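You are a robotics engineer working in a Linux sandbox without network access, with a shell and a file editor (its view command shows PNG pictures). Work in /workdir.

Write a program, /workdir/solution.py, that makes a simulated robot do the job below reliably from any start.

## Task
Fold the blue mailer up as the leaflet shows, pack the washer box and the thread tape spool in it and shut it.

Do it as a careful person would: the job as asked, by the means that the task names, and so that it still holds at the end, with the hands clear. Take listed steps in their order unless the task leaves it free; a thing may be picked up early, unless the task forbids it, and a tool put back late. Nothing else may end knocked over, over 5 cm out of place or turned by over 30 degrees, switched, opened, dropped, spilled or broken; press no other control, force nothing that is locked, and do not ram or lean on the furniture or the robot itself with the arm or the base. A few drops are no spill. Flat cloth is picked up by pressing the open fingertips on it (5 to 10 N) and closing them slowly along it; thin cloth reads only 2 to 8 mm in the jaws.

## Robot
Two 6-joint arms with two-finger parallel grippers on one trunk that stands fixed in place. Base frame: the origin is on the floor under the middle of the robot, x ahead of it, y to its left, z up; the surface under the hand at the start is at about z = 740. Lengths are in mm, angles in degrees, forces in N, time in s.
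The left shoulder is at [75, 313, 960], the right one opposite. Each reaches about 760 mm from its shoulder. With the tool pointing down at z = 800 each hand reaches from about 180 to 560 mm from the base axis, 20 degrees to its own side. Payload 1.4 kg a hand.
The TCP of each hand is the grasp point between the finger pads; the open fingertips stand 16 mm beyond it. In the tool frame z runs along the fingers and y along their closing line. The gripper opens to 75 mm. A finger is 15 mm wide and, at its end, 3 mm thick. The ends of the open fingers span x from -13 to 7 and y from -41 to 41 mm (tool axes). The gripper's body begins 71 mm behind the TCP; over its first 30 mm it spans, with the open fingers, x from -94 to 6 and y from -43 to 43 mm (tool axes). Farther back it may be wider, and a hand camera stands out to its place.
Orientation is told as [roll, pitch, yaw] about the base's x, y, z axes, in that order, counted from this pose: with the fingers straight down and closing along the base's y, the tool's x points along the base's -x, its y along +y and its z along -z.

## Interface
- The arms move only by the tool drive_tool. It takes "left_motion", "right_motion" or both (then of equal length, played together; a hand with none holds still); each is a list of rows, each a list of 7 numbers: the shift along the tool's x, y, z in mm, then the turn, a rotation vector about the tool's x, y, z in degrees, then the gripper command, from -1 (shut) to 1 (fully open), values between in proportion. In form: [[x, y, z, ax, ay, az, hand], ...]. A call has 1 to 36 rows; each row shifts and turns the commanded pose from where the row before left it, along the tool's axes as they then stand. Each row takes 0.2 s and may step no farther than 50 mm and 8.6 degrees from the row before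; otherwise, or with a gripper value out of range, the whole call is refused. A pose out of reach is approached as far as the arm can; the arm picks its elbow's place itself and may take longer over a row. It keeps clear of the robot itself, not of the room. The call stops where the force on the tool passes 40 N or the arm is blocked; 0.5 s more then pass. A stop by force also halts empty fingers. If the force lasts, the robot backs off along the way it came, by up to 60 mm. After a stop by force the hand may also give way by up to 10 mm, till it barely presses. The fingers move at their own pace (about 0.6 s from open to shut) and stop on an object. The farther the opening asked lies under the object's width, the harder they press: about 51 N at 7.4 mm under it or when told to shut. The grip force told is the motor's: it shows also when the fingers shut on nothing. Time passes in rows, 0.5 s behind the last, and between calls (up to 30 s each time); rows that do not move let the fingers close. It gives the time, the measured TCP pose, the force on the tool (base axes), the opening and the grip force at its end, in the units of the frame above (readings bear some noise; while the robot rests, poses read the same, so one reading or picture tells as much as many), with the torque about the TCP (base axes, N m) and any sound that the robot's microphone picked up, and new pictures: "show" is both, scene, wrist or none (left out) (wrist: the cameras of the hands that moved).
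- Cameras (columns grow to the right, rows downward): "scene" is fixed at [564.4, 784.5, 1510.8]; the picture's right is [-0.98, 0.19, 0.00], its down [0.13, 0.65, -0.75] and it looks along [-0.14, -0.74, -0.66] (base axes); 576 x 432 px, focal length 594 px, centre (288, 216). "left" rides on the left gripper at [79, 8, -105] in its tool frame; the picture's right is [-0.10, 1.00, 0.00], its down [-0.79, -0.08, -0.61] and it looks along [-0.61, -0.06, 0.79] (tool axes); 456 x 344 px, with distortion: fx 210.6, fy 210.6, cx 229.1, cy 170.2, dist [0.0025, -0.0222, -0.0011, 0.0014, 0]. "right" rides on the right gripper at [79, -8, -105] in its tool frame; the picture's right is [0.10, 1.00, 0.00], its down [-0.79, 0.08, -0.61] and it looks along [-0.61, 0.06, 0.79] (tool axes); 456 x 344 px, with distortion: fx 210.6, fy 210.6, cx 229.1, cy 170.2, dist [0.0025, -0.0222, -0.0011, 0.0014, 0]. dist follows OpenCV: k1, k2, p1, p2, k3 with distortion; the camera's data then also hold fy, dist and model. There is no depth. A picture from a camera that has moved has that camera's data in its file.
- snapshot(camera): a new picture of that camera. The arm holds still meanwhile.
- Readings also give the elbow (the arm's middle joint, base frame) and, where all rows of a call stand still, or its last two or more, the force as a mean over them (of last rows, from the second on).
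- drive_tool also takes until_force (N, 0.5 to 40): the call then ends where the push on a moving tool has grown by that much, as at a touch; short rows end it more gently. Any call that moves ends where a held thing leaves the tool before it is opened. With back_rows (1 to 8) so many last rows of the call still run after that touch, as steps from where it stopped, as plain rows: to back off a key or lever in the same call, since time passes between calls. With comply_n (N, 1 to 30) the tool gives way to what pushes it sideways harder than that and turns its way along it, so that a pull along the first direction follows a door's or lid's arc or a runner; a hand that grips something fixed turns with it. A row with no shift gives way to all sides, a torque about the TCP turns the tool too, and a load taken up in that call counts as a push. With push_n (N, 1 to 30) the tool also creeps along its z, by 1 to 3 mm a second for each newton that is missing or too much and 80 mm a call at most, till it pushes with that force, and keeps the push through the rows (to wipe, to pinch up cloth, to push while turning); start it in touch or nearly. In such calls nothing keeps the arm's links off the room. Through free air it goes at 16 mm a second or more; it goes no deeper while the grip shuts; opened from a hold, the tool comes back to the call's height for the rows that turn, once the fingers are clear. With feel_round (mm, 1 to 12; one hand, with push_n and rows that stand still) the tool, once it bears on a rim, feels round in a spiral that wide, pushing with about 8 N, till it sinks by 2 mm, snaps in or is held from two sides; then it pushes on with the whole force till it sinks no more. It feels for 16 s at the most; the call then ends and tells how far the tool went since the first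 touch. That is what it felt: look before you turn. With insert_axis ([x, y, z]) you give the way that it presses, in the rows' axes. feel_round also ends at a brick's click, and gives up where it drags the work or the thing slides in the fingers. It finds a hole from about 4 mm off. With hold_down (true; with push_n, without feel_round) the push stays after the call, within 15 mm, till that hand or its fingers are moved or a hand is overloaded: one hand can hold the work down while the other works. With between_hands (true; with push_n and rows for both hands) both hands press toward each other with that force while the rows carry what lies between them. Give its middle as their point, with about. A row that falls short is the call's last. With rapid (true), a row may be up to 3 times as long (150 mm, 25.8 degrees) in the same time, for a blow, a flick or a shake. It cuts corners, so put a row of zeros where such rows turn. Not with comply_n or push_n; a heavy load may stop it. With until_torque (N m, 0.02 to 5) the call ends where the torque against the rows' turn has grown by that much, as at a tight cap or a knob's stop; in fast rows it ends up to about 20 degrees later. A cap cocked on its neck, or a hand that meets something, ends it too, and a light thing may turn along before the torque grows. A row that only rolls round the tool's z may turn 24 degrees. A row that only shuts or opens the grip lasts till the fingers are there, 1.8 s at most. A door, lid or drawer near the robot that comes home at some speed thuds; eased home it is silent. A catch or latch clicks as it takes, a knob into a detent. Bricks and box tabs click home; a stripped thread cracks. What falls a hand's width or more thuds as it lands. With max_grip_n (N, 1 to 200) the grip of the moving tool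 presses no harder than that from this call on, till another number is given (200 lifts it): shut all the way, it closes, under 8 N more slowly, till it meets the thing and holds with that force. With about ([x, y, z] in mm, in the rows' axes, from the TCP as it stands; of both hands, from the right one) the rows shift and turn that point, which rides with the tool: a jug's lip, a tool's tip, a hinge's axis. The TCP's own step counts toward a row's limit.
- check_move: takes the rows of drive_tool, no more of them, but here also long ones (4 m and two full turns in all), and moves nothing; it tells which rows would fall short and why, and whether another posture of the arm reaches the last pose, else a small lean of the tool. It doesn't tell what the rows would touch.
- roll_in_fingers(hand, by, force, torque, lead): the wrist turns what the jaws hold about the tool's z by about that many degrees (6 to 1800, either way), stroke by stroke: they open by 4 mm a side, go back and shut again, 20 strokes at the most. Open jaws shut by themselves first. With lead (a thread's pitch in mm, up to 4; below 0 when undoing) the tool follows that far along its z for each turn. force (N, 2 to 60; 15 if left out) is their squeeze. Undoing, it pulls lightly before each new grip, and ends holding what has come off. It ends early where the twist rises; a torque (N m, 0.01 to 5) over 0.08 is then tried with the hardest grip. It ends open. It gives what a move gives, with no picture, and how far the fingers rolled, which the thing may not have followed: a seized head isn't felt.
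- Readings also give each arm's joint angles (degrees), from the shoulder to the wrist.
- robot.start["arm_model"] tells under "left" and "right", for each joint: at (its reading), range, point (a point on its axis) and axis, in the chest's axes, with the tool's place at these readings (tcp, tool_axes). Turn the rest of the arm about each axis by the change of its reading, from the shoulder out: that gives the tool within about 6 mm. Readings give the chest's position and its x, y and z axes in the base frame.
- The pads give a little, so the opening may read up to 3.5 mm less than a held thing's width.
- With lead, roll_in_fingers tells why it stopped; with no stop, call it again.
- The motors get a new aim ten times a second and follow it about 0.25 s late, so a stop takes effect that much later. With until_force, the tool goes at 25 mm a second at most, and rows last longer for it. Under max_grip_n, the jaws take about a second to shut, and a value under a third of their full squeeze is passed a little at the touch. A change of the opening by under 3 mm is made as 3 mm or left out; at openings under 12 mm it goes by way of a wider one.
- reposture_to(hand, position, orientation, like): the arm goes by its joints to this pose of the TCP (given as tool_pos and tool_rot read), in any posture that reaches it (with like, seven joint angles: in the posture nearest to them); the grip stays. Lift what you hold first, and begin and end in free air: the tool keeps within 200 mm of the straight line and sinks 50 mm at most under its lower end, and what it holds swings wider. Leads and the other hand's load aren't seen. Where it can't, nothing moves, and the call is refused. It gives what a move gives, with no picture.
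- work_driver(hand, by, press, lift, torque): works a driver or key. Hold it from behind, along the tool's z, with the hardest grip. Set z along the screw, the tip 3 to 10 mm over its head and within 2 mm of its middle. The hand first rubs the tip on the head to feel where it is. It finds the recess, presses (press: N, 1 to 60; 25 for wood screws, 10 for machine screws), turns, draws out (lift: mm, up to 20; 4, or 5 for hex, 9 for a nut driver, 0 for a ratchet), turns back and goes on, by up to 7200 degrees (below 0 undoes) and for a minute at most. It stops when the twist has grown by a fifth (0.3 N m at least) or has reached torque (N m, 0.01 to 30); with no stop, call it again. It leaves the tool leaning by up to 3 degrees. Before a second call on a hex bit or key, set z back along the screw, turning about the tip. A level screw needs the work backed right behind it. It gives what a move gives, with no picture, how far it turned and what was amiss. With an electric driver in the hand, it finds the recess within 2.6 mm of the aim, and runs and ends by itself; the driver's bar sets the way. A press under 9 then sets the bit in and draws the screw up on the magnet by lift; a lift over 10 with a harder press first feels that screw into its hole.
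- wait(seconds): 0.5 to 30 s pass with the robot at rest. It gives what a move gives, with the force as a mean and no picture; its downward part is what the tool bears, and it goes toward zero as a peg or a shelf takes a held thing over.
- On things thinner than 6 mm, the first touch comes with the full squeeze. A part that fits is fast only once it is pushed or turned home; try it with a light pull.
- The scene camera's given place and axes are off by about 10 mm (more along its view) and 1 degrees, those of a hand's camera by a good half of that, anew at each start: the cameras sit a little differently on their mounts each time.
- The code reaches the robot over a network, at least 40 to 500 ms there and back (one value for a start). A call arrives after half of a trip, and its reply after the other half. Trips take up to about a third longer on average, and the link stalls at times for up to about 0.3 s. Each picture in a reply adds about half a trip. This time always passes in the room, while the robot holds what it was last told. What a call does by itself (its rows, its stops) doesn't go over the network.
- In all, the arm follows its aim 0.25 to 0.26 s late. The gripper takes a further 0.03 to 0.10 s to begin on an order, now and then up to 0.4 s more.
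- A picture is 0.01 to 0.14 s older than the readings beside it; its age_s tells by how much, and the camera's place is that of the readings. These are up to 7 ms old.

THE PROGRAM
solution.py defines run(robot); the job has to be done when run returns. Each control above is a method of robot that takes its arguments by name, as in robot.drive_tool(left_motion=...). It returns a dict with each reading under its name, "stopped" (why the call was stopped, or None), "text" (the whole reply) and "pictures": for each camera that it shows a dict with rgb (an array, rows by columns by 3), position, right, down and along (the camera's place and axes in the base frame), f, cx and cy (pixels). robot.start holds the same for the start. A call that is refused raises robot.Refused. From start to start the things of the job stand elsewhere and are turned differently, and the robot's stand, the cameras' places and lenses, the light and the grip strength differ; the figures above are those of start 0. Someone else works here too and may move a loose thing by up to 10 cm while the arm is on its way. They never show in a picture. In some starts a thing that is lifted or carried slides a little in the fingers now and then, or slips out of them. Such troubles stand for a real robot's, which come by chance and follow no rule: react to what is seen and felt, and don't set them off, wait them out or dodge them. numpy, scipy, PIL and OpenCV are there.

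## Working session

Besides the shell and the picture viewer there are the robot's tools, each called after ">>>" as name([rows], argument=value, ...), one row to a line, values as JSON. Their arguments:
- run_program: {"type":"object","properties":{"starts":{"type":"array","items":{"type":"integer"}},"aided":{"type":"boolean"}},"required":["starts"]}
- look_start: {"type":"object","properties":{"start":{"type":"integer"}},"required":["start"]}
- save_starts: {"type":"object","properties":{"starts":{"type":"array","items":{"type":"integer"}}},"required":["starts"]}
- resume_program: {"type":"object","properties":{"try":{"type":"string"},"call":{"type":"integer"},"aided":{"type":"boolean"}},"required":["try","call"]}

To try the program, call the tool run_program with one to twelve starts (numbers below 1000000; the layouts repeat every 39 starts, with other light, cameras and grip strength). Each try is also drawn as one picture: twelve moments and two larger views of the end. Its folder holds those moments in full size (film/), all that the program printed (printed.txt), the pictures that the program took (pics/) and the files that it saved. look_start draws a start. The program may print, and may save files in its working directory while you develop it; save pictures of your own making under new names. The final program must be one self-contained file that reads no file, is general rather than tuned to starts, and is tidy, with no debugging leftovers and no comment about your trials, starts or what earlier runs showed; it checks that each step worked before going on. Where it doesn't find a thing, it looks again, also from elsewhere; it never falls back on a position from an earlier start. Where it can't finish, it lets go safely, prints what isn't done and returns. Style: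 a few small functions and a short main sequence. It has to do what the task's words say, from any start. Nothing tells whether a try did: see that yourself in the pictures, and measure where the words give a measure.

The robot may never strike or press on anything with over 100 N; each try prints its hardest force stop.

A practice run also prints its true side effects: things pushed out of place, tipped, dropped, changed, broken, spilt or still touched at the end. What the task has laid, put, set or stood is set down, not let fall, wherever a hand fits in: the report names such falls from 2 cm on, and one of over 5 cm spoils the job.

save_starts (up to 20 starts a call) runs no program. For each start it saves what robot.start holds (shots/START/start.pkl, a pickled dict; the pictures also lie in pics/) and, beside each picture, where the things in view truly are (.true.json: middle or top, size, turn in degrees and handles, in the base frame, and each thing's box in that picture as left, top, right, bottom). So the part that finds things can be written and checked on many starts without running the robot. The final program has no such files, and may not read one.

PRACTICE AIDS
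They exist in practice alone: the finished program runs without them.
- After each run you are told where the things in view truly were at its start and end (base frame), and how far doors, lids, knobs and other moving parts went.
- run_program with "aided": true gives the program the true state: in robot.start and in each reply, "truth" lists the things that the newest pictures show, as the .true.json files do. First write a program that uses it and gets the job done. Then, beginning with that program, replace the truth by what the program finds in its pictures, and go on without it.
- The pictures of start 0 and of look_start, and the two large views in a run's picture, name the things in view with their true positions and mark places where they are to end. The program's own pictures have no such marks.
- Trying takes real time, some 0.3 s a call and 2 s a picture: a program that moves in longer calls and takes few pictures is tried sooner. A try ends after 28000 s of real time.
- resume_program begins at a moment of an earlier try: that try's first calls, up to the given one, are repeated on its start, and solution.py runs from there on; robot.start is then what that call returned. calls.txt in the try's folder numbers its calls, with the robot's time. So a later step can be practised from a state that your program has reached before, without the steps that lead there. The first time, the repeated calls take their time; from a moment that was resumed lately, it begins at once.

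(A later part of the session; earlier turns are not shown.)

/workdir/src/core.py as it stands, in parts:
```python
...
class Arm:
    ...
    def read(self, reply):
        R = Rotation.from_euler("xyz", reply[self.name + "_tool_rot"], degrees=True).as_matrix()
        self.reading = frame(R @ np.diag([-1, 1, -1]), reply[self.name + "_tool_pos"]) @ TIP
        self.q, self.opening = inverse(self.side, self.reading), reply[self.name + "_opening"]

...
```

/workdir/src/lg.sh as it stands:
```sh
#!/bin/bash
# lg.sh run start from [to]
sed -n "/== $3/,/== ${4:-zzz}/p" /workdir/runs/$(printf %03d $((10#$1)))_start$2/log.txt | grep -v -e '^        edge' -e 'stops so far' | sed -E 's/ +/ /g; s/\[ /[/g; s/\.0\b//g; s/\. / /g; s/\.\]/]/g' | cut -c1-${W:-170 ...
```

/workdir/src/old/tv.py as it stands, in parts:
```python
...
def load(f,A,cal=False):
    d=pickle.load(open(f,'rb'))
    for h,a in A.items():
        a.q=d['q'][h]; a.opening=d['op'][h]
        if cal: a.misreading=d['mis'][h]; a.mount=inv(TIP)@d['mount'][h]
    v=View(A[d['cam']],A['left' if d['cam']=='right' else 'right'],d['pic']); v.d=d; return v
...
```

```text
truly, at the start (base frame, mm): blue mailer middle [421.0, -81.0, 741.0], turned -70.0 degrees; washer box middle [493.0, 200.0, 749.0], turned 89.0 degrees; blue mailer inside top [425.0, -80.0, 743.0], turned -70.0 degrees; thread tape spool middle [637.0, 143.0, 748.0], turned 47.0 degrees; blue mailer front wall middle [344.0, -109.0, 741.0], turned to 0.0 degrees (shut 90.0, open 0.0); blue mailer left front ear middle [308.0, -7.0, 741.0], turned to -0.0 degrees (shut 90.0, open 0.0); blue mailer left inner wall middle [359.0, 90.0, 741.0], turned to 0.0 degrees (shut 90.0, open 0.0); blue mailer right front ear middle [382.0, -211.0, 741.0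], turned to -0.0 degrees (shut 90.0, open 0.0); blue mailer left outer wall middle [381.0, 30.0, 741.0], turned to -0.0 degrees (shut 90.0, open 0.0); blue mailer left wall top middle [370.0, 60.0, 741.0], turned to 0.0 degrees (shut 90.0, open 0.0); blue mailer right outer wall middle [461.0, -191.0, 741.0], turned to -0.0 degrees (shut 90.0, open 0.0); blue mailer back wall middle [499.0, -52.0, 741.0], turned to -0.0 degrees (shut 90.0, open 0.0); blue mailer left back ear middle [461.0, 49.0, 741.0], turned to 0.0 degrees (shut 90.0, open 0.0); blue mailer right wall top middle [472.0, -222.0, 741.0], turned to 0.0 degrees (shut 90.0, open 0.0); blue mailer right back ear middle [535.0, -155.0, 741.0], turned to 0.0 degrees (shut 90.0, open 0.0); blue mailer right inner wall middle [483.0, -252.0, 741.0], turned to 0.0 degrees (shut 90.0, open 0.0)
truly, at the end (base frame, mm): blue mailer right wall top middle [365.0, -86.0, 799.0], turned to 92.8 degrees (shut 90.0, open 0.0); blue mailer left wall top middle [380.0, 84.0, 799.0], turned to 91.6 degrees (shut 90.0, open 0.0); blue mailer right outer wall middle [365.0, -89.0, 771.0], turned to 89.5 degrees (shut 90.0, open 0.0); blue mailer right inner wall middle [366.0, -82.0, 771.0], turned to 86.5 degrees (shut 90.0, open 0.0); blue mailer right lid wing middle [367.0, -76.0, 776.0], turned to 95.6 degrees (shut 90.0, open 0.0); blue mailer left outer wall middle [381.0, 87.0, 771.0], turned to 89.5 degrees (shut 90.0, open 0.0); blue mailer left inner wall middle [380.0, 80.0, 771.0], turned to 87.7 degrees (shut 90.0, open 0.0); blue mailer left lid wing middle [380.0, 74.0, 776.0], turned to 93.6 degrees (shut 90.0, open 0.0); blue mailer lid middle [373.0, -1.0, 797.0], turned to 91.3 degrees (shut 90.0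, open 0.0); blue mailer front wall middle [319.0, 4.0, 770.0], turned to 89.2 degrees (shut 90.0, open 0.0); blue mailer back wall middle [426.0, -6.0, 771.0], turned to 91.2 degrees (shut 90.0, open 0.0); leaflet middle [706.0, -337.0, 873.0], turned -125.0 degrees
truly, parts that move: blue mailer front wall turns from 90 (shut) to 0 (open) degrees: 0 at the start, 0 to 138 on the way, 89.2 at the end; blue mailer left front ear turns from 90 (shut) to 0 (open) degrees: -0 at the start, -4.4 to 150.4 on the way, 89.5 at the end; blue mailer left inner wall turns from 90 (shut) to 0 (open) degrees: 0 at the start, 0 to 110.4 on the way, 87.7 at the end; blue mailer right front ear turns from 90 (shut) to 0 (open) degrees: -0 at the start, -4.4 to 152.5 on the way, 89.5 at the end; blue mailer left outer wall turns from 90 (shut) to 0 (open) degrees: -0 at the start, -0 to 90.4 on the way, 89.5 at the end; blue mailer left wall top turns from 90 (shut) to 0 (open) degrees: 0 at the start, -0.2 to 92.2 on the way, 91.6 at the end; blue mailer right outer wall turns from 90 (shut) to 0 (open) degrees: -0 at the start, -0.1 to 90.4 on the way, 89.5 at the end; blue mailer back wall turns from 90 (shut) to 0 (open) degrees: -0 at the start, -0 to 137.5 on the way, 91.2 at the end

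start 271: the program ran to its end; ended at 727 s after 263 calls; force stops 0; side effects: none; picture: runs/083_start271/film.png
truly, at the start (base frame, mm): blue mailer middle [244.0, -131.0, 741.0], turned -135.0 degrees; washer box middle [383.0, 83.0, 749.0], turned 145.0 degrees; blue mailer inside top [247.0, -134.0, 743.0], turned -135.0 degrees; thread tape spool middle [488.0, 42.0, 748.0], turned 45.0 degrees; blue mailer left front ear middle [263.0, 3.0, 741.0], turned to -0.0 degrees (shut 90.0, open 0.0); blue mailer left inner wall middle [373.0, -3.0, 741.0], turned to 0.0 degrees (shut 90.0, open 0.0); blue mailer left wall top middle [350.0, -25.0, 741.0], turned to 0.0 degrees (shut 90.0, open 0.0); blue mailer left outer wall middle [327.0, -48.0, 741.0], turned to -0.0 degrees (shut 90.0, open 0.0); blue mailer lid middle [361.0, -248.0, 741.0], turned to -0.0 degrees (shut 90.0, open 0.0); blue mailer back wall middle [303.0, -190.0, 741.0], turned to -0.0 degrees (shut 90.0, open 0.0); blue mailer right lid wing middle [292.0, -317.0, 741.0], turned to 0.0 degrees (shut 90.0, open 0.0); blue mailer right back ear middle [225.0, -266.0, 741.0], turned to 0.0 degrees (shut 90.0, open 0.0); blue mailer tuck flap middle [415.0, -302.0, 741.0], turned to -0.0 degrees (shut 90.0, open 0.0); blue mailer left lid wing middle [430.0, -179.0, 741.0], turned to 0.0 degrees (shut 90.0, open 0.0); blue mailer left back ear middle [379.0, -112.0, 741.0], turned to 0.0 degrees (shut 90.0, open 0.0); blue mailer front wall middle [186.0, -73.0, 741.0], turned to 0.0 degrees (shut 90.0, open 0.0)
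truly, at the end (base frame, mm): blue mailer right wall top middle [355.0, -74.0, 799.0], turned to 92.6 degrees (shut 90.0, open 0.0); blue mailer left wall top middle [371.0, 96.0, 799.0], turned to 91.3 degrees (shut 90.0, open 0.0); blue mailer right outer wall middle [355.0, -77.0, 771.0], turned to 89.5 degrees (shut 90.0, open 0.0); blue mailer left outer wall middle [371.0, 99.0, 771.0], turned to 89.5 degrees (shut 90.0, open 0.0); blue mailer right inner wall middle [355.0, -70.0, 771.0], turned to 86.7 degrees (shut 90.0, open 0.0); blue mailer right lid wing middle [357.0, -64.0, 776.0], turned to 94.9 degrees (shut 90.0, open 0.0); blue mailer left inner wall middle [370.0, 92.0, 771.0], turned to 88.0 degrees (shut 90.0, open 0.0); blue mailer left lid wing middle [370.0, 85.0, 776.0], turned to 95.9 degrees (shut 90.0, open 0.0); blue mailer lid middle [363.0, 11.0, 797.0], turned to 91.4 degrees (shut 90.0, open 0.0); blue mailer front wall middle [309.0, 16.0, 770.0], turned to 89.3 degrees (shut 90.0, open 0.0); blue mailer back wall middle [416.0, 6.0, 771.0], turned to 91.2 degrees (shut 90.0, open 0.0); leaflet middle [554.0, -441.0, 873.0], turned -135.0 degrees; yellow dish towel middle [699.0, -41.0, 767.0], its own corners [[734.0, -161.0, 746.0], [697.0, -59.0, 741.0], [653.0, 41.0, 741.0], [761.0, -16.0, 741.0]], 17% lying open
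truly, parts that move: blue mailer left front ear turns from 90 (shut) to 0 (open) degrees: -0 at the start, -5.1 to 147.5 on the way, 89.5 at the end; blue mailer left inner wall turns from 90 (shut) to 0 (open) degrees: 0 at the start, 0 to 110 on the way, 88 at the end; blue mailer left wall top turns from 90 (shut) to 0 (open) degrees: 0 at the start, -0.2 to 92.1 on the way, 91.3 at the end; blue mailer left outer wall turns from 90 (shut) to 0 (open) degrees: -0 at the start, -0 to 90.5 on the way, 89.5 at the end; blue mailer lid turns from 90 (shut) to 0 (open) degrees: -0 at the start, -1.4 to 91.4 on the way, 91.4 at the end; blue mailer back wall turns from 90 (shut) to 0 (open) degrees: -0 at the start, -0 to 137.5 on the way, 91.2 at the end; blue mailer right lid wing turns from 90 (shut) to 0 (open) degrees: 0 at the start, -1.9 to 161.5 on the way, 94.9 at the end; blue mailer right back ear turns from 90 (shut) to 0 (open) degrees: 0 at the start, -3.7 to 152.3 on the way, 89.5 at the end
TROUBLE clear_way the washer box wasn't caught
TROUBLE fold_side stopped in row 29 (left hand): the arm was blocked; the commanded pose is now the measured one

start 272: the program ran to its end; ended at 709 s after 229 calls; force stops 0; side effects: none; picture: runs/083_start272/film.png
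truly, at the start (base frame, mm): blue mailer middle [322.0, -199.0, 741.0], turned -130.0 degrees; washer box middle [488.0, 138.0, 749.0], turned 106.0 degrees; blue mailer inside top [325.0, -201.0, 743.0], turned -130.0 degrees; thread tape spool middle [595.0, 34.0, 748.0], turned 11.0 degrees; blue mailer back wall middle [386.0, -252.0, 741.0], turned to -0.0 degrees (shut 90.0, open 0.0); blue mailer right outer wall middle [246.0, -288.0, 741.0], turned to -0.0 degrees (shut 90.0, open 0.0); blue mailer right back ear middle [314.0, -334.0, 741.0], turned to 0.0 degrees (shut 90.0, open 0.0); blue mailer right wall top middle [225.0, -313.0, 741.0], turned to -0.0 degrees (shut 90.0, open 0.0); blue mailer front wall middle [259.0, -145.0, 741.0], turned to 0.0 degrees (shut 90.0, open 0.0); blue mailer right front ear middle [190.0, -229.0, 741.0], turned to -0.0 degrees (shut 90.0, open 0.0); blue mailer right inner wall middle [205.0, -337.0, 741.0], turned to 0.0 degrees (shut 90.0, open 0.0); blue mailer lid middle [448.0, -304.0, 741.0], turned to -0.0 degrees (shut 90.0, open 0.0); blue mailer right lid wing middle [385.0, -380.0, 741.0], turned to 0.0 degrees (shut 90.0, open 0.0); blue mailer left outer wall middle [398.0, -109.0, 741.0], turned to -0.0 degrees (shut 90.0, open 0.0); blue mailer left back ear middle [454.0, -168.0, 741.0], turned to 0.0 degrees (shut 90.0, open 0.0); blue mailer left front ear middle [329.0, -63.0, 741.0], turned to -0.0 degrees (shut 90.0, open 0.0)
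truly, at the end (base frame, mm): blue mailer left wall top middle [396.0, 85.0, 799.0], turned to 92.4 degrees (shut 90.0, open 0.0); blue mailer right wall top middle [386.0, -85.0, 799.0], turned to 92.9 degrees (shut 90.0, open 0.0); blue mailer left outer wall middle [396.0, 89.0, 771.0], turned to 89.5 degrees (shut 90.0, open 0.0); blue mailer right outer wall middle [385.0, -88.0, 771.0], turned to 89.5 degrees (shut 90.0, open 0.0); blue mailer left inner wall middle [395.0, 82.0, 771.0], turned to 86.9 degrees (shut 90.0, open 0.0); blue mailer left lid wing middle [396.0, 76.0, 776.0], turned to 94.5 degrees (shut 90.0, open 0.0); blue mailer right inner wall middle [386.0, -81.0, 771.0], turned to 86.4 degrees (shut 90.0, open 0.0); blue mailer right lid wing middle [387.0, -74.0, 776.0], turned to 96.2 degrees (shut 90.0, open 0.0); blue mailer lid middle [391.0, 0.0, 797.0], turned to 91.3 degrees (shut 90.0, open 0.0); blue mailer front wall middle [336.0, 4.0, 770.0], turned to 89.2 degrees (shut 90.0, open 0.0); blue mailer back wall middle [444.0, -3.0, 771.0], turned to 91.2 degrees (shut 90.0, open 0.0); leaflet middle [696.0, -432.0, 873.0], turned -150.0 degrees
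truly, parts that move: blue mailer back wall turns from 90 (shut) to 0 (open) degrees: -0 at the start, -0 to 137.6 on the way, 91.2 at the end; blue mailer right outer wall turns from 90 (shut) to 0 (open) degrees: -0 at the start, -0 to 90.4 on the way, 89.5 at the end; blue mailer right back ear turns from 90 (shut) to 0 (open) degrees: 0 at the start, -3.7 to 153.8 on the way, 89.5 at the end; blue mailer right wall top turns from 90 (shut) to 0 (open) degrees: -0 at the start, -0.1 to 99.4 on the way, 92.9 at the end; blue mailer front wall turns from 90 (shut) to 0 (open) degrees: 0 at the start, 0 to 138 on the way, 89.2 at the end; blue mailer right front ear turns from 90 (shut) to 0 (open) degrees: -0 at the start, -4.5 to 152.4 on the way, 89.5 at the end; blue mailer right inner wall turns from 90 (shut) to 0 (open) degrees: 0 at the start, 0 to 101 on the way, 86.4 at the end; blue mailer lid turns from 90 (shut) to 0 (open) degrees: -0 at the start, -1.5 to 91.3 on the way, 91.3 at the end

start 273: the program ran to its end; ended at 646 s after 221 calls; force stops 0; side effects: none; picture: runs/083_start273/film.png
truly, at the start (base frame, mm): blue mailer middle [364.0, 16.0, 741.0], turned -137.0 degrees; washer box middle [567.0, 229.0, 749.0], turned -178.0 degrees; blue mailer inside top [366.0, 13.0, 743.0], turned -137.0 degrees; thread tape spool middle [633.0, 96.0, 748.0], turned 35.0 degrees; blue mailer right back ear middle [340.0, -118.0, 741.0], turned to 0.0 degrees (shut 90.0, open 0.0); blue mailer right outer wall middle [278.0, -65.0, 741.0], turned to -0.0 degrees (shut 90.0, open 0.0); blue mailer right wall top middle [254.0, -87.0, 741.0], turned to 0.0 degrees (shut 90.0, open 0.0); blue mailer right inner wall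 middle [231.0, -109.0, 741.0], turned to 0.0 degrees (shut 90.0, open 0.0); blue mailer back wall middle [421.0, -45.0, 741.0], turned to -0.0 degrees (shut 90.0, open 0.0); blue mailer right lid wing middle [405.0, -172.0, 741.0], turned to 0.0 degrees (shut 90.0, open 0.0); blue mailer right front ear middle [229.0, 1.0, 741.0], turned to -0.0 degrees (shut 90.0, open 0.0); blue mailer lid middle [476.0, -104.0, 741.0], turned to -0.0 degrees (shut 90.0, open 0.0); blue mailer front wall middle [307.0, 76.0, 741.0], turned to -0.0 degrees (shut 90.0, open 0.0); blue mailer left front ear middle [387.0, 149.0, 741.0], turned to -0.0 degrees (shut 90.0, open 0.0); blue mailer left back ear middle [499.0, 30.0, 741.0], turned to 0.0 degrees (shut 90.0, open 0.0); blue mailer tuck flap middle [529.0, -161.0, 741.0], turned to -0.0 degrees (shut 90.0, open 0.0)
truly, at the end (base frame, mm): blue mailer left wall top middle [379.0, 87.0, 799.0], turned to 92.4 degrees (shut 90.0, open 0.0); blue mailer right wall top middle [355.0, -81.0, 799.0], turned to 92.7 degrees (shut 90.0, open 0.0); blue mailer left outer wall middle [379.0, 91.0, 771.0], turned to 89.5 degrees (shut 90.0, open 0.0); blue mailer right outer wall middle [355.0, -85.0, 771.0], turned to 89.5 degrees (shut 90.0, open 0.0); blue mailer left inner wall middle [378.0, 84.0, 771.0], turned to 86.9 degrees (shut 90.0, open 0.0); blue mailer left lid wing middle [378.0, 78.0, 776.0], turned to 94.1 degrees (shut 90.0, open 0.0); blue mailer right inner wall middle [356.0, -78.0, 771.0], turned to 86.5 degrees (shut 90.0, open 0.0); blue mailer right lid wing middle [357.0, -72.0, 776.0], turned to 93.6 degrees (shut 90.0, open 0.0); blue mailer lid middle [368.0, 3.0, 797.0], turned to 91.3 degrees (shut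 90.0, open 0.0); blue mailer front wall middle [313.0, 11.0, 770.0], turned to 89.2 degrees (shut 90.0, open 0.0); blue mailer back wall middle [420.0, -4.0, 771.0], turned to 91.2 degrees (shut 90.0, open 0.0); leaflet middle [708.0, -299.0, 873.0], turned -130.0 degrees
truly, parts that move: blue mailer right back ear turns from 90 (shut) to 0 (open) degrees: 0 at the start, -3.7 to 150.6 on the way, 89.5 at the end; blue mailer right outer wall turns from 90 (shut) to 0 (open) degrees: -0 at the start, -0 to 90.4 on the way, 89.5 at the end; blue mailer right wall top turns from 90 (shut) to 0 (open) degrees: 0 at the start, 0 to 99.4 on the way, 92.7 at the end; blue mailer right inner wall turns from 90 (shut) to 0 (open) degrees: 0 at the start, 0 to 109.5 on the way, 86.5 at the end; blue mailer back wall turns from 90 (shut) to 0 (open) degrees: -0 at the start, -0 to 137.5 on the way, 91.2 at the end; blue mailer right lid wing turns from 90 (shut) to 0 (open) degrees: 0 at the start, -1.6 to 159.3 on the way, 93.6 at the end; blue mailer right front ear turns from 90 (shut) to 0 (open) degrees: -0 at the start, -4.2 to 152.9 on the way, 89.5 at the end; blue mailer lid turns from 90 (shut) to 0 (open) degrees: -0 at the start, -1.4 to 91.3 on the way, 91.3 at the end

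start 274: the program ran to its end; ended at 613 s after 219 calls; force stops 0; side effects: none; picture: runs/083_start274/film.png
truly, at the start (base frame, mm): blue mailer middle [354.0, -14.0, 741.0], turned -127.0 degrees; washer box middle [596.0, 192.0, 749.0], turned 37.0 degrees; blue mailer inside top [357.0, -17.0, 743.0], turned -127.0 degrees; thread tape spool middle [620.0, 75.0, 748.0], turned 23.0 degrees; blue mailer right outer wall middle [283.0, -108.0, 741.0], turned to -0.0 degrees (shut 90.0, open 0.0); blue mailer right back ear middle [354.0, -150.0, 741.0], turned to 0.0 degrees (shut 90.0, open 0.0); blue mailer right wall top middle [264.0, -134.0, 741.0], turned to 0.0 degrees (shut 90.0, open 0.0); blue mailer left front ear middle [355.0, 122.0, 741.0], turned to -0.0 degrees (shut 90.0, open 0.0); blue mailer back wall middle [421.0, -64.0, 741.0], turned to -0.0 degrees (shut 90.0, open 0.0); blue mailer right front ear middle [224.0, -51.0, 741.0], turned to -0.0 degrees (shut 90.0, open 0.0); blue mailer right inner wall middle [245.0, -159.0, 741.0], turned to 0.0 degrees (shut 90.0, open 0.0); blue mailer front wall middle [288.0, 36.0, 741.0], turned to -0.0 degrees (shut 90.0, open 0.0); blue mailer left wall top middle [445.0, 105.0, 741.0], turned to 0.0 degrees (shut 90.0, open 0.0); blue mailer left inner wall middle [464.0, 131.0, 741.0], turned to 0.0 degrees (shut 90.0, open 0.0); blue mailer right lid wing middle [427.0, -192.0, 741.0], turned to 0.0 degrees (shut 90.0, open 0.0); blue mailer left outer wall middle [425.0, 80.0, 741.0], turned to -0.0 degrees (shut 90.0, open 0.0)
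truly, at the end (base frame, mm): blue mailer right wall top middle [366.0, -89.0, 799.0], turned to 92.7 degrees (shut 90.0, open 0.0); blue mailer left wall top middle [378.0, 81.0, 799.0], turned to 92.3 degrees (shut 90.0, open 0.0); blue mailer right outer wall middle [365.0, -92.0, 771.0], turned to 89.5 degrees (shut 90.0, open 0.0); blue mailer right inner wall middle [366.0, -85.0, 771.0], turned to 86.6 degrees (shut 90.0, open 0.0); blue mailer right lid wing middle [367.0, -79.0, 776.0], turned to 95.4 degrees (shut 90.0, open 0.0); blue mailer left outer wall middle [379.0, 84.0, 771.0], turned to 89.5 degrees (shut 90.0, open 0.0); blue mailer left inner wall middle [378.0, 77.0, 771.0], turned to 87.0 degrees (shut 90.0, open 0.0); blue mailer left lid wing middle [378.0, 71.0, 776.0], turned to 95.5 degrees (shut 90.0, open 0.0); blue mailer lid middle [372.0, -4.0, 797.0], turned to 91.4 degrees (shut 90.0, open 0.0); blue mailer front wall middle [318.0, 0.0, 770.0], turned to 89.3 degrees (shut 90.0, open 0.0); blue mailer back wall middle [425.0, -8.0, 771.0], turned to 91.2 degrees (shut 90.0, open 0.0); leaflet middle [726.0, -283.0, 873.0], turned -128.0 degrees
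truly, parts that move: blue mailer right outer wall turns from 90 (shut) to 0 (open) degrees: -0 at the start, -0.4 to 90.4 on the way, 89.5 at the end; blue mailer right back ear turns from 90 (shut) to 0 (open) degrees: 0 at the start, -3.7 to 151.7 on the way, 89.5 at the end; blue mailer right wall top turns from 90 (shut) to 0 (open) degrees: 0 at the start, -0.1 to 99.2 on the way, 92.7 at the end; blue mailer left front ear turns from 90 (shut) to 0 (open) degrees: -0 at the start, -4.6 to 148.3 on the way, 89.5 at the end; blue mailer back wall turns from 90 (shut) to 0 (open) degrees: -0 at the start, -0 to 137.6 on the way, 91.2 at the end; blue mailer right front ear turns from 90 (shut) to 0 (open) degrees: -0 at the start, -4.6 to 155.1 on the way, 89.5 at the end; blue mailer right inner wall turns from 90 (shut) to 0 (open) degrees: 0 at the start, 0 to 110.2 on the way, 86.6 at the end; blue mailer front wall turns from 90 (shut) to 0 (open) degrees: -0 at the start, -0 to 138.1 on the way, 89.3 at the end

start 275: the program ran to its end; ended at 628 s after 219 calls; force stops 0; side effects: none; picture: runs/083_start275/film.png
truly, at the start (base frame, mm): blue mailer middle [339.0, -33.0, 741.0], turned -106.0 degrees; washer box middle [510.0, 216.0, 749.0], turned -42.0 degrees; blue mailer inside top [343.0, -34.0, 743.0], turned -106.0 degrees; thread tape spool middle [591.0, 116.0, 748.0], turned 61.0 degrees; blue mailer right outer wall middle [308.0, -146.0, 741.0], turned to -0.0 degrees (shut 90.0, open 0.0); blue mailer right wall top middle [299.0, -177.0, 741.0], turned to 0.0 degrees (shut 90.0, open 0.0); blue mailer right front ear middle [231.0, -115.0, 741.0], turned to -0.0 degrees (shut 90.0, open 0.0); blue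 mailer right inner wall middle [290.0, -208.0, 741.0], turned to 0.0 degrees (shut 90.0, open 0.0); blue mailer right back ear middle [389.0, -160.0, 741.0], turned to 0.0 degrees (shut 90.0, open 0.0); blue mailer front wall middle [260.0, -10.0, 741.0], turned to 0.0 degrees (shut 90.0, open 0.0); blue mailer back wall middle [420.0, -56.0, 741.0], turned to -0.0 degrees (shut 90.0, open 0.0); blue mailer right lid wing middle [472.0, -172.0, 741.0], turned to 0.0 degrees (shut 90.0, open 0.0); blue mailer lid middle [498.0, -78.0, 741.0], turned to -0.0 degrees (shut 90.0, open 0.0); blue mailer left outer wall middle [371.0, 80.0, 741.0], turned to -0.0 degrees (shut 90.0, open 0.0); blue mailer left front ear middle [290.0, 94.0, 741.0], turned to -0.0 degrees (shut 90.0, open 0.0); blue mailer left back ear middle [448.0, 49.0, 741.0], turned to 0.0 degrees (shut 90.0, open 0.0)
truly, at the end (base frame, mm): blue mailer right wall top middle [376.0, -33.0, 799.0], turned to 92.9 degrees (shut 90.0, open 0.0); blue mailer left wall top middle [373.0, 138.0, 799.0], turned to 92.5 degrees (shut 90.0, open 0.0); blue mailer right outer wall middle [376.0, -36.0, 771.0], turned to 89.5 degrees (shut 90.0, open 0.0); blue mailer left outer wall middle [373.0, 141.0, 771.0], turned to 89.5 degrees (shut 90.0, open 0.0); blue mailer right inner wall middle [376.0, -29.0, 771.0], turned to 86.3 degrees (shut 90.0, open 0.0); blue mailer right lid wing middle [376.0, -23.0, 776.0], turned to 94.2 degrees (shut 90.0, open 0.0); blue mailer left lid wing middle [374.0, 129.0, 776.0], turned to 92.2 degrees (shut 90.0, open 0.0); blue mailer left inner wall middle [373.0, 134.0, 771.0], turned to 86.8 degrees (shut 90.0, open 0.0); blue mailer lid middle [375.0, 53.0, 797.0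], turned to 91.3 degrees (shut 90.0, open 0.0); blue mailer front wall middle [320.0, 52.0, 770.0], turned to 89.2 degrees (shut 90.0, open 0.0); blue mailer back wall middle [428.0, 53.0, 771.0], turned to 91.2 degrees (shut 90.0, open 0.0); leaflet middle [656.0, -288.0, 873.0], turned -139.0 degrees; yellow dish towel middle [762.0, 28.0, 769.0], its own corners [[805.0, -91.0, 746.0], [768.0, 11.0, 741.0], [741.0, 117.0, 741.0], [828.0, 49.0, 741.0]], 16% lying open
truly, parts that move: blue mailer right outer wall turns from 90 (shut) to 0 (open) degrees: -0 at the start, -0 to 90.5 on the way, 89.5 at the end; blue mailer right wall top turns from 90 (shut) to 0 (open) degrees: 0 at the start, -0.1 to 99.2 on the way, 92.9 at the end; blue mailer right front ear turns from 90 (shut) to 0 (open) degrees: -0 at the start, -4.7 to 157.2 on the way, 89.5 at the end; blue mailer right inner wall turns from 90 (shut) to 0 (open) degrees: 0 at the start, 0 to 104 on the way, 86.3 at the end; blue mailer right back ear turns from 90 (shut) to 0 (open) degrees: 0 at the start, -3.6 to 156.6 on the way, 89.5 at the end; blue mailer front wall turns from 90 (shut) to 0 (open) degrees: 0 at the start, 0 to 138.2 on the way, 89.2 at the end; blue mailer back wall turns from 90 (shut) to 0 (open) degrees: -0 at the start, -0 to 137.6 on the way, 91.2 at the end; blue mailer right lid wing turns from 90 (shut) to 0 (open) degrees: 0 at the start, -1.2 to 160 on the way, 94.2 at the end

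start 276: the program ran to its end; ended at 613 s after 224 calls; force stops 0; side effects: none; picture: runs/083_start276/film.png
truly, at the start (base frame, mm): blue mailer middle [441.0, -101.0, 741.0], turned -108.0 degrees; washer box middle [575.0, 253.0, 749.0], turned -99.0 degrees; blue mailer inside top [445.0, -103.0, 743.0], turned -108.0 degrees; thread tape spool middle [660.0, 172.0, 748.0], turned 64.0 degrees; blue mailer right front ear middle [329.0, -178.0, 741.0], turned to -0.0 degrees (shut 90.0, open 0.0); blue mailer front wall middle [362.0, -75.0, 741.0], turned to 0.0 degrees (shut 90.0, open 0.0); blue mailer right outer wall middle [404.0, -213.0, 741.0], turned to -0.0 degrees (shut 90.0, open 0.0); blue mailer right wall top middle [393.0, -243.0, 741.0], turned to 0.0 degrees (shut 90.0, open 0.0); blue mailer right inner wall middle [383.0, -274.0, 741.0], turned to 0.0 degrees (shut 90.0, open 0.0); blue mailer left front ear middle [398.0, 28.0, 741.0], turned to -0.0 degrees (shut 90.0, open 0.0); blue mailer right back ear middle [484.0, -230.0, 741.0], turned to 0.0 degrees (shut 90.0, open 0.0); blue mailer back wall middle [520.0, -128.0, 741.0], turned to -0.0 degrees (shut 90.0, open 0.0); blue mailer left outer wall middle [478.0, 10.0, 741.0], turned to -0.0 degrees (shut 90.0, open 0.0); blue mailer left wall top middle [488.0, 41.0, 741.0], turned to 0.0 degrees (shut 90.0, open 0.0); blue mailer left back ear middle [553.0, -24.0, 741.0], turned to 0.0 degrees (shut 90.0, open 0.0); blue mailer right lid wing middle [566.0, -247.0, 741.0], turned to 0.0 degrees (shut 90.0, open 0.0)
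truly, at the end (base frame, mm): blue mailer right wall top middle [359.0, -88.0, 799.0], turned to 92.9 degrees (shut 90.0, open 0.0); blue mailer left wall top middle [379.0, 81.0, 799.0], turned to 92.4 degrees (shut 90.0, open 0.0); blue mailer right outer wall middle [358.0, -91.0, 771.0], turned to 89.5 degrees (shut 90.0, open 0.0); blue mailer left outer wall middle [380.0, 85.0, 771.0], turned to 89.5 degrees (shut 90.0, open 0.0); blue mailer right inner wall middle [359.0, -84.0, 771.0], turned to 86.4 degrees (shut 90.0, open 0.0); blue mailer right lid wing middle [361.0, -78.0, 776.0], turned to 93.7 degrees (shut 90.0, open 0.0); blue mailer left inner wall middle [379.0, 78.0, 771.0], turned to 86.9 degrees (shut 90.0, open 0.0); blue mailer left lid wing middle [379.0, 72.0, 776.0], turned to 94.2 degrees (shut 90.0, open 0.0); blue mailer lid middle [369.0, -3.0, 797.0], turned to 91.4 degrees (shut 90.0, open 0.0); blue mailer front wall middle [315.0, 3.0, 770.0], turned to 89.3 degrees (shut 90.0, open 0.0); blue mailer back wall middle [422.0, -10.0, 771.0], turned to 91.2 degrees (shut 90.0, open 0.0); leaflet middle [763.0, -300.0, 873.0], turned -134.0 degrees
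truly, parts that move: blue mailer right front ear turns from 90 (shut) to 0 (open) degrees: -0 at the start, -4.8 to 152.5 on the way, 89.5 at the end; blue mailer front wall turns from 90 (shut) to 0 (open) degrees: 0 at the start, 0 to 138.2 on the way, 89.3 at the end; blue mailer right outer wall turns from 90 (shut) to 0 (open) degrees: -0 at the start, -0 to 90.4 on the way, 89.5 at the end; blue mailer right wall top turns from 90 (shut) to 0 (open) degrees: 0 at the start, -0.2 to 99.2 on the way, 92.9 at the end; blue mailer right inner wall turns from 90 (shut) to 0 (open) degrees: 0 at the start, 0 to 99.4 on the way, 86.4 at the end; blue mailer left front ear turns from 90 (shut) to 0 (open) degrees: -0 at the start, -4.8 to 143.9 on the way, 89.5 at the end; blue mailer right back ear turns from 90 (shut) to 0 (open) degrees: 0 at the start, -3.3 to 146.9 on the way, 89.5 at the end; blue mailer back wall turns from 90 (shut) to 0 (open) degrees: -0 at the start, -0 to 137.1 on the way, 91.2 at the end

start 277: the program ran to its end; ended at 711 s after 252 calls; force stops 1, the hardest at 40 N; side effects: none; picture: runs/083_start277/film.png
truly, at the start (base frame, mm): blue mailer middle [519.0, -269.0, 741.0], turned 121.0 degrees; washer box middle [595.0, 117.0, 749.0], turned 22.0 degrees; blue mailer inside top [515.0, -271.0, 743.0], turned 121.0 degrees; thread tape spool middle [679.0, -20.0, 748.0], turned 55.0 degrees; blue mailer tuck flap middle [312.0, -395.0, 741.0], turned to -0.0 degrees (shut 90.0, open 0.0); blue mailer left lid wing middle [429.0, -439.0, 741.0], turned to 0.0 degrees (shut 90.0, open 0.0); blue mailer lid middle [378.0, -354.0, 741.0], turned to -0.0 degrees (shut 90.0, open 0.0); blue mailer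 left back ear middle [505.0, -404.0, 741.0], turned to 0.0 degrees (shut 90.0, open 0.0); blue mailer right lid wing middle [327.0, -271.0, 741.0], turned to 0.0 degrees (shut 90.0, open 0.0); blue mailer back wall middle [448.0, -312.0, 741.0], turned to -0.0 degrees (shut 90.0, open 0.0); blue mailer left wall top middle [597.0, -397.0, 741.0], turned to 0.0 degrees (shut 90.0, open 0.0); blue mailer left outer wall middle [580.0, -369.0, 741.0], turned to -0.0 degrees (shut 90.0, open 0.0); blue mailer left inner wall middle [613.0, -424.0, 741.0], turned to 0.0 degrees (shut 90.0, open 0.0); blue mailer right back ear middle [393.0, -218.0, 741.0], turned to 0.0 degrees (shut 90.0, open 0.0)
truly, at the end (base frame, mm): blue mailer left wall top middle [419.0, 0.0, 799.0], turned to 92.8 degrees (shut 90.0, open 0.0); blue mailer right wall top middle [396.0, -169.0, 799.0], turned to 92.8 degrees (shut 90.0, open 0.0); blue mailer left outer wall middle [420.0, 3.0, 771.0], turned to 89.5 degrees (shut 90.0, open 0.0); blue mailer right outer wall middle [396.0, -173.0, 771.0], turned to 89.5 degrees (shut 90.0, open 0.0); blue mailer left inner wall middle [419.0, -4.0, 771.0], turned to 86.5 degrees (shut 90.0, open 0.0); blue mailer right inner wall middle [397.0, -165.0, 771.0], turned to 86.5 degrees (shut 90.0, open 0.0); blue mailer left lid wing middle [419.0, -10.0, 776.0], turned to 94.3 degrees (shut 90.0, open 0.0); blue mailer right lid wing middle [399.0, -159.0, 776.0], turned to 95.1 degrees (shut 90.0, open 0.0); blue mailer lid middle [408.0, -85.0, 797.0], turned to 91.4 degrees (shut 90.0, open 0.0); blue mailer front wall middle [354.0, -78.0, 770.0], turned to 89.3 degrees (shut 90.0, open 0.0)
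truly, parts that move: blue mailer tuck flap turns from 90 (shut) to 0 (open) degrees: -0 at the start, -1.3 to 114.7 on the way, 88.1 at the end; blue mailer left lid wing turns from 90 (shut) to 0 (open) degrees: 0 at the start, 0 to 165.1 on the way, 94.3 at the end; blue mailer lid turns from 90 (shut) to 0 (open) degrees: -0 at the start, -1.3 to 91.4 on the way, 91.4 at the end; blue mailer left back ear turns from 90 (shut) to 0 (open) degrees: 0 at the start, -1.2 to 152.9 on the way, 89.5 at the end; blue mailer right lid wing turns from 90 (shut) to 0 (open) degrees: 0 at the start, -2.1 to 161.6 on the way, 95.1 at the end; blue mailer back wall turns from 90 (shut) to 0 (open) degrees: -0 at the start, -0 to 137.9 on the way, 91.3 at the end; blue mailer left wall top turns from 90 (shut) to 0 (open) degrees: 0 at the start, 0 to 94.4 on the way, 92.8 at the end; blue mailer left outer wall turns from 90 (shut) to 0 (open) degrees: -0 at the start, -0 to 90.4 on the way, 89.5 at the end
TROUBLE slide_to_edge stopped in row 8 (left hand): the force on the tool passed its limit at 40 N (the readings are from after the stop); the commanded pose is now the measured one

start 278: the program ran to its end; ended at 612 s after 222 calls; force stops 0; side effects: none; picture: runs/083_start278/film.png
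truly, at the start (base frame, mm): blue mailer middle [301.0, -83.0, 741.0], turned -118.0 degrees; washer box middle [473.0, 161.0, 749.0], turned -131.0 degrees; blue mailer inside top [305.0, -85.0, 743.0], turned -118.0 degrees; thread tape spool middle [521.0, 74.0, 748.0], turned 30.0 degrees; blue mailer back wall middle [375.0, -121.0, 741.0], turned to -0.0 degrees (shut 90.0, open 0.0); blue mailer right outer wall middle [247.0, -187.0, 741.0], turned to -0.0 degrees (shut 90.0, open 0.0); blue mailer right back ear middle [324.0, -217.0, 741.0], turned to 0.0 degrees (shut 90.0, open 0.0); blue mailer front wall middle [228.0, -44.0, 741.0], turned to 0.0 degrees (shut 90.0, open 0.0); blue mailer right wall top middle [232.0, -216.0, 741.0], turned to 0.0 degrees (shut 90.0, open 0.0); blue mailer left front ear middle [279.0, 51.0, 741.0], turned to -0.0 degrees (shut 90.0, open 0.0); blue mailer left inner wall middle [385.0, 78.0, 741.0], turned to 0.0 degrees (shut 90.0, open 0.0); blue mailer right front ear middle [179.0, -141.0, 741.0], turned to -0.0 degrees (shut 90.0, open 0.0); blue mailer left wall top middle [371.0, 50.0, 741.0], turned to 0.0 degrees (shut 90.0, open 0.0); blue mailer lid middle [447.0, -159.0, 741.0], turned to -0.0 degrees (shut 90.0, open 0.0); blue mailer left outer wall middle [356.0, 22.0, 741.0], turned to -0.0 degrees (shut 90.0, open 0.0); blue mailer left back ear middle [424.0, -24.0, 741.0], turned to 0.0 degrees (shut 90.0, open 0.0)
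truly, at the end (base frame, mm): blue mailer left wall top middle [394.0, 117.0, 799.0], turned to 92.6 degrees (shut 90.0, open 0.0); blue mailer right wall top middle [386.0, -54.0, 799.0], turned to 92.8 degrees (shut 90.0, open 0.0); blue mailer left outer wall middle [394.0, 120.0, 771.0], turned to 89.5 degrees (shut 90.0, open 0.0); blue mailer left inner wall middle [394.0, 113.0, 771.0], turned to 86.7 degrees (shut 90.0, open 0.0); blue mailer left lid wing middle [394.0, 107.0, 776.0], turned to 93.1 degrees (shut 90.0, open 0.0); blue mailer right outer wall middle [386.0, -57.0, 771.0], turned to 89.5 degrees (shut 90.0, open 0.0); blue mailer right inner wall middle [386.0, -50.0, 771.0], turned to 86.5 degrees (shut 90.0, open 0.0); blue mailer right lid wing middle [387.0, -44.0, 776.0], turned to 94.9 degrees (shut 90.0, open 0.0); blue mailer lid middle [390.0, 31.0, 797.0], turned to 91.4 degrees (shut 90.0, open 0.0); blue mailer front wall middle [336.0, 34.0, 770.0], turned to 89.3 degrees (shut 90.0, open 0.0); blue mailer back wall middle [443.0, 29.0, 771.0], turned to 91.2 degrees (shut 90.0, open 0.0); leaflet middle [555.0, -400.0, 873.0], turned -137.0 degrees; yellow dish towel middle [727.0, -8.0, 769.0], its own corners [[770.0, -126.0, 746.0], [733.0, -24.0, 741.0], [706.0, 81.0, 741.0], [792.0, 14.0, 741.0]], 16% lying open
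truly, parts that move: blue mailer back wall turns from 90 (shut) to 0 (open) degrees: -0 at the start, -0 to 137.7 on the way, 91.2 at the end; blue mailer right outer wall turns from 90 (shut) to 0 (open) degrees: -0 at the start, -0 to 90.4 on the way, 89.5 at the end; blue mailer right back ear turns from 90 (shut) to 0 (open) degrees: 0 at the start, -3.9 to 155 on the way, 89.5 at the end; blue mailer front wall turns from 90 (shut) to 0 (open) degrees: 0 at the start, 0 to 138 on the way, 89.3 at the end; blue mailer right wall top turns from 90 (shut) to 0 (open) degrees: 0 at the start, -0.1 to 99.2 on the way, 92.8 at the end; blue mailer left front ear turns from 90 (shut) to 0 (open) degrees: -0 at the start, -4.4 to 154 on the way, 89.5 at the end; blue mailer left inner wall turns from 90 (shut) to 0 (open) degrees: 0 at the start, 0 to 110.5 on the way, 86.7 at the end; blue mailer right front ear turns from 90 (shut) to 0 (open) degrees: -0 at the start, -4.4 to 151.8 on the way, 89.5 at the end
```

```bash
cd /workdir/src; W=190 ./lg.sh 83 271 clearW slide | head -8;  W=190 ./lg.sh 83 271 sideL packS | grep -B8 -A10 blocked | head -36; echo --- 277;  W=190 ./lg.sh 83 277 slide measure | grep -B4 -A7 TEXT | head -16; grep -h CLOSE ../runs/083_*/log.txt | awk '{printf "%s %s | ", substr($2,1,1), substr($0, index($0,$3))}' | sed -E 's/ +/ /g'
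```

```text
== clearW (call 18)
 #19 reach_over:1380 t36 l p[-254 -101 88] e[-0.2 -1.8 -1.1] o74.9
 #21 pick:1388 t38 l p[-247 -68 44] e[0.8 -0.8 0.6] o74.9
 CLOSE washer None
 #23 pick:1394 t41 l p[-250 -50 8] e[0.3 -5.9 2.6] o74.7
 #24 pick:1395 t46 l p[-251 -43 37] e[-0.8 0.3 1.4] o0.7
TROUBLE clear_way the washer box wasn't caught
 #25 get_clear:1674 t49 r p[-51 224 325] e[-0.7 0.1 -1.6] o75.1
 #117 let_go:1106 t352 r p[186 -56 151] e[-1.1 0.3 0.7] o75.1
 #118 hold_upright:1219 t358 r p[63 50 112] e[1.1 0.1 -1 ] o2.2
 #119 fold_side:1276 t360 l p[-77 2 35] e[2.2 2.4 4.2] o21.4
 #121 seat_tabs:1230 t366 l p[-70 2 8] e[-1.6 1.9 4.3] o38.9
 TEXT 122 stopped in row 6 (left hand): the held thing left the tool; the commanded pose is now the measured one
 #123 seat_tabs:1232 t369 l p[-82 1 16] e[-2.5 -1.5 -2.1] o9.2
 #124 work:796 t371 l p[-91 5 7] e[-9.2 -8.1 -11.4] o15.7 | r p[63 53 112] e[-4 -6.7 -1 ] o2.3
 #125 work:796 t374 l p[-78 3 93] e[2.8 -0.6 -0.7] o60.7 | r p[63 49 116] e[-3.7 -1.1 3 ] o2.2
 TEXT 126 stopped in row 29 (left hand): the arm was blocked; the commanded pose is now the measured one
 #126 press_side:1243 t382 l p[-46 -11 65] e[0 0 0] o0
TROUBLE fold_side stopped in row 29 (left hand): the arm was blocked; the commanded pose is now the measured one
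 #127 get_clear:1674 t384 r p[118 49 182] e[0.5 0.6 -2.4] o26.3
 #128 get_clear:1675 t387 r p[189 -59 150] e[-0.7 -0.3 -0.5] o74.5
 #129 get_clear:1674 t390 l p[-86 -17 155] e[-1 0.1 -5.6] o23.9
 #130 get_clear:1675 t393 l p[-192 -59 148] e[-2.1 -2.1 -1.8] o75.1
 LOOK 132 attempt:1683 cpu 1.6 est [393.1 4.7 -88.1] front=82 back=79 Rt=3 Ri=4 Rfe=92 Rbe=90 Lo=52 Lt=50 Li=63 Lfe=86 Lbe=91
 true [389, 13, 741] -88 t0 front=85? back=85? Rfe=88 Rbe=89 Lo=52 Lt=49 Li=63 Lfe=86 Lbe=90
 #133 take_front_wall:1136 t402 r p[45 -50 35] e[1.4 -1.1 -0.8] o2.3
 LOOK 134 take_front_wall:1141 cpu 1 est [398.6 6.2 -88.6] front=88 back=77 Rt=4 Ri=5 Rfe=91 Rbe=89 Lo=52 Lt=51 Li=64 Lfe=85 Lbe=91
 true [394, 14, 742] -89 t0 front=88 back=77 Rfe=88 Rbe=89 Lo=52? Lt=49 Li=62 Lfe=86 Lbe=90?
 #135 begin_roll:1264 t408 l p[-73 -4 49] e[-5.1 -3.2 -3.4] o46.3
--- 277
 true [472, -157, 742] 156 t0 
 #41 stroke:955 t99 r p[-97 254 128] e[1.2 0.7 -1.5] o74.8 | l p[92 -117 128] e[-0.5 1.2 -1.8] o75.1
 LOOK 43 stroke:957 cpu 1.2 est [450.6 -144.1 173.3] 
 true [455, -144, 742] 173 t0 
 TEXT 44 stopped in row 8 (left hand): the force on the tool passed its limit at 40 N (the readings are from after the stop); the commanded pose is now the measured one
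 #44 stroke:955 t103 r p[6 209 6] e[0 0 0] o0 | l p[3 -63 9] e[0 0 0] o0
TROUBLE slide_to_edge stopped in row 8 (left hand): the force on the tool passed its limit at 40 N (the readings are from after the stop); the commanded pose is now the measured one
 #45 get_clear:1674 t106 r p[4 224 117] e[0.3 0.7 3.1] o24.1
 #46 get_clear:1675 t109 r p[112 133 151] e[-0.7 -1.1 1.1] o75.1
 #47 get_clear:1674 t112 l p[28 -88 106] e[3.4 1.4 -2.4] o24.1
 #48 get_clear:1675 t115 l p[102 -245 148] e[0.6 0.6 -2 ] o75.1
 LOOK 50 attempt:1683 cpu 1.5 est [447.9 -144.6 173.8] 
t [ 3.6 -0.2 48.9] | w [ 7.4 -0.7 46.5] | t [ 4.9 0.8 48. ] | w [ 1.2 0.9 48.7] | t [ 3.7 -2.3 48.8] | w [ 4.9 -0.8 48. ] | t [ 7.3 1.4 46.6] | w [ 1. 1.3 48.7] | t [ 5.1 1.5 48.5] | w [ 4.7 -1.2 48.2] | t [ 1.9 -2.4 51.4] | w [ 1.8 0.7 48.5] | t [ 6.4 2.5 47.3] | w None | t [ 4.1 2.2 47.7] | w None | w [ 0.9 -1. 48.8] | t [ 3.6 -0.9 48.8] | w [ 5.5 0.7 47.7] | t [ 3.5 2.3 48.9] | w [ 2.2 -0.4 48.3] | t [ 2.7 -1.9 49.4] | w [ 3.9 0.3 48.7] | t [ 3.9 0.2 48.7] | w [ 3.7 -0.7 48.8] | t [ 3.5 -2.4 48.9] | w [ 4.5 -1.6 48.3] | t [ 8. 0.5 45.9] | w [ 3.5 2.1 48.9] | t [ 7.3 -0.1 46.6] | w [ 4. -0.9 48.6] | t [ 3.5 2.9 48.9] | w [ 1.4 -1.7 48.6] | t [ 3.5 -2.4 48.9] | w [ 5. -0.4 48. ] | t [ 6.7 3.5 47.1] | w [-1. 1.5 49.3] | t [ 4.7 -2.2 48.2] | w [ 4.5 1.4 48.3] | t [ 8. -0.8 45.9] | w [ 3.3 1.7 49.1] | t [ 6.1 0.6 47.6] | w [ 4.4 0.4 48.4] | t [ 3.7 0.2 48.8] | w [ 0.7 0.6 48.8] | t [ 2.8 -2.2 49.4] | w [ 5.4 -0.6 47.7] | 
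```

```bash
cd /workdir/src; cat > t53.py <<'E'
exec(open('tv.py').read())
for d in sorted(sum((glob.glob('/workdir/runs/%s_*'%r) for r in sys.argv[1:]),[])):
    prev={}; out=[]
    for f in sorted(glob.glob(d+'/st_*.pkl')):
        D=load(f)
        for k,t in D['true'].items():
            if k.startswith(('leaflet','yellow')):
                x=np.array(t.get('corners') or [t['centre']+[t.get('yaw',0)]],float)
                if k in prev and abs(x-prev[k]).max()>1.1: out.append('%s %.0f before %s'%(k[:7],abs(x-prev[k]).max(),D['name']))
                prev[k]=x
    if out: print(d[-12:],int(d.split('start')[1])%39,out)
print(t)
E
python3 t53.py 080 082 083 2>&1 | cut -c1-250
```

```text
082_start261 27 ['yellow  16 before packW']
082_start262 28 ['yellow  41 before packW']
{'name': 'yellow dish towel', 'centre': [727.0, -8.0, 769.0], 'corners': [[681.0, 87.0, 761.0], [665.0, -29.0, 764.0], [770.0, -126.0, 746.0], [793.0, 81.0, 757.0]], 'top_z': 825.0, 'own_corners': [[770.0, -126.0, 746.0], [733.0, -24.0, 741.0], [706.
```

```bash
cd /workdir/src; ls ../runs/082_start262/film; grep -n '^==' ../runs/082_start262/log.txt | tr '\n' ' ' | sed 's/[0-9]*:== //g'; echo; grep -A1 '^==' ../runs/082_start262/log.txt | grep -o ' t[0-9]* ' | tr '\n' ' '; python3 - <<'E'
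import cv2,glob,numpy as np
fs=sorted(glob.glob('/workdir/runs/082_start262/film/*'))[:12]
ims=[cv2.imread(f) for f in fs]; print(ims[0].shape)
ims=[cv2.resize(i,(480,360)) for i in ims]
cv2.imwrite('/workdir/tmp/a.png',np.vstack([np.hstack(ims[i:i+3]) for i in range(0,12,3)]))
E
```

```text
00_0s.png
01_29s.png
02_55s.png
03_83s.png
04_115s.png
05_149s.png
06_197s.png
07_264s.png
08_341s.png
09_453s.png
10_566s.png
11_669s.png
survey (call 0) clearS (call 7) clearW (call 18) slide (call 66) measure (call 80) front (call 95) back (call 108) earRF (call 114) earRB (call 121) earLF (call 125) earLB (call 134) sideL (call 138) sideR (call 156) packS (call 176) packW (call 192) wingR (call 208) flap (call 219) wingL (call 232) shut (call 247) 
 t3   t16   t32   t106   t145   t173   t234   t264   t290   t307   t341   t354   t418   t471   t499   t531   t558   t583   t628  (400, 640, 3)
```

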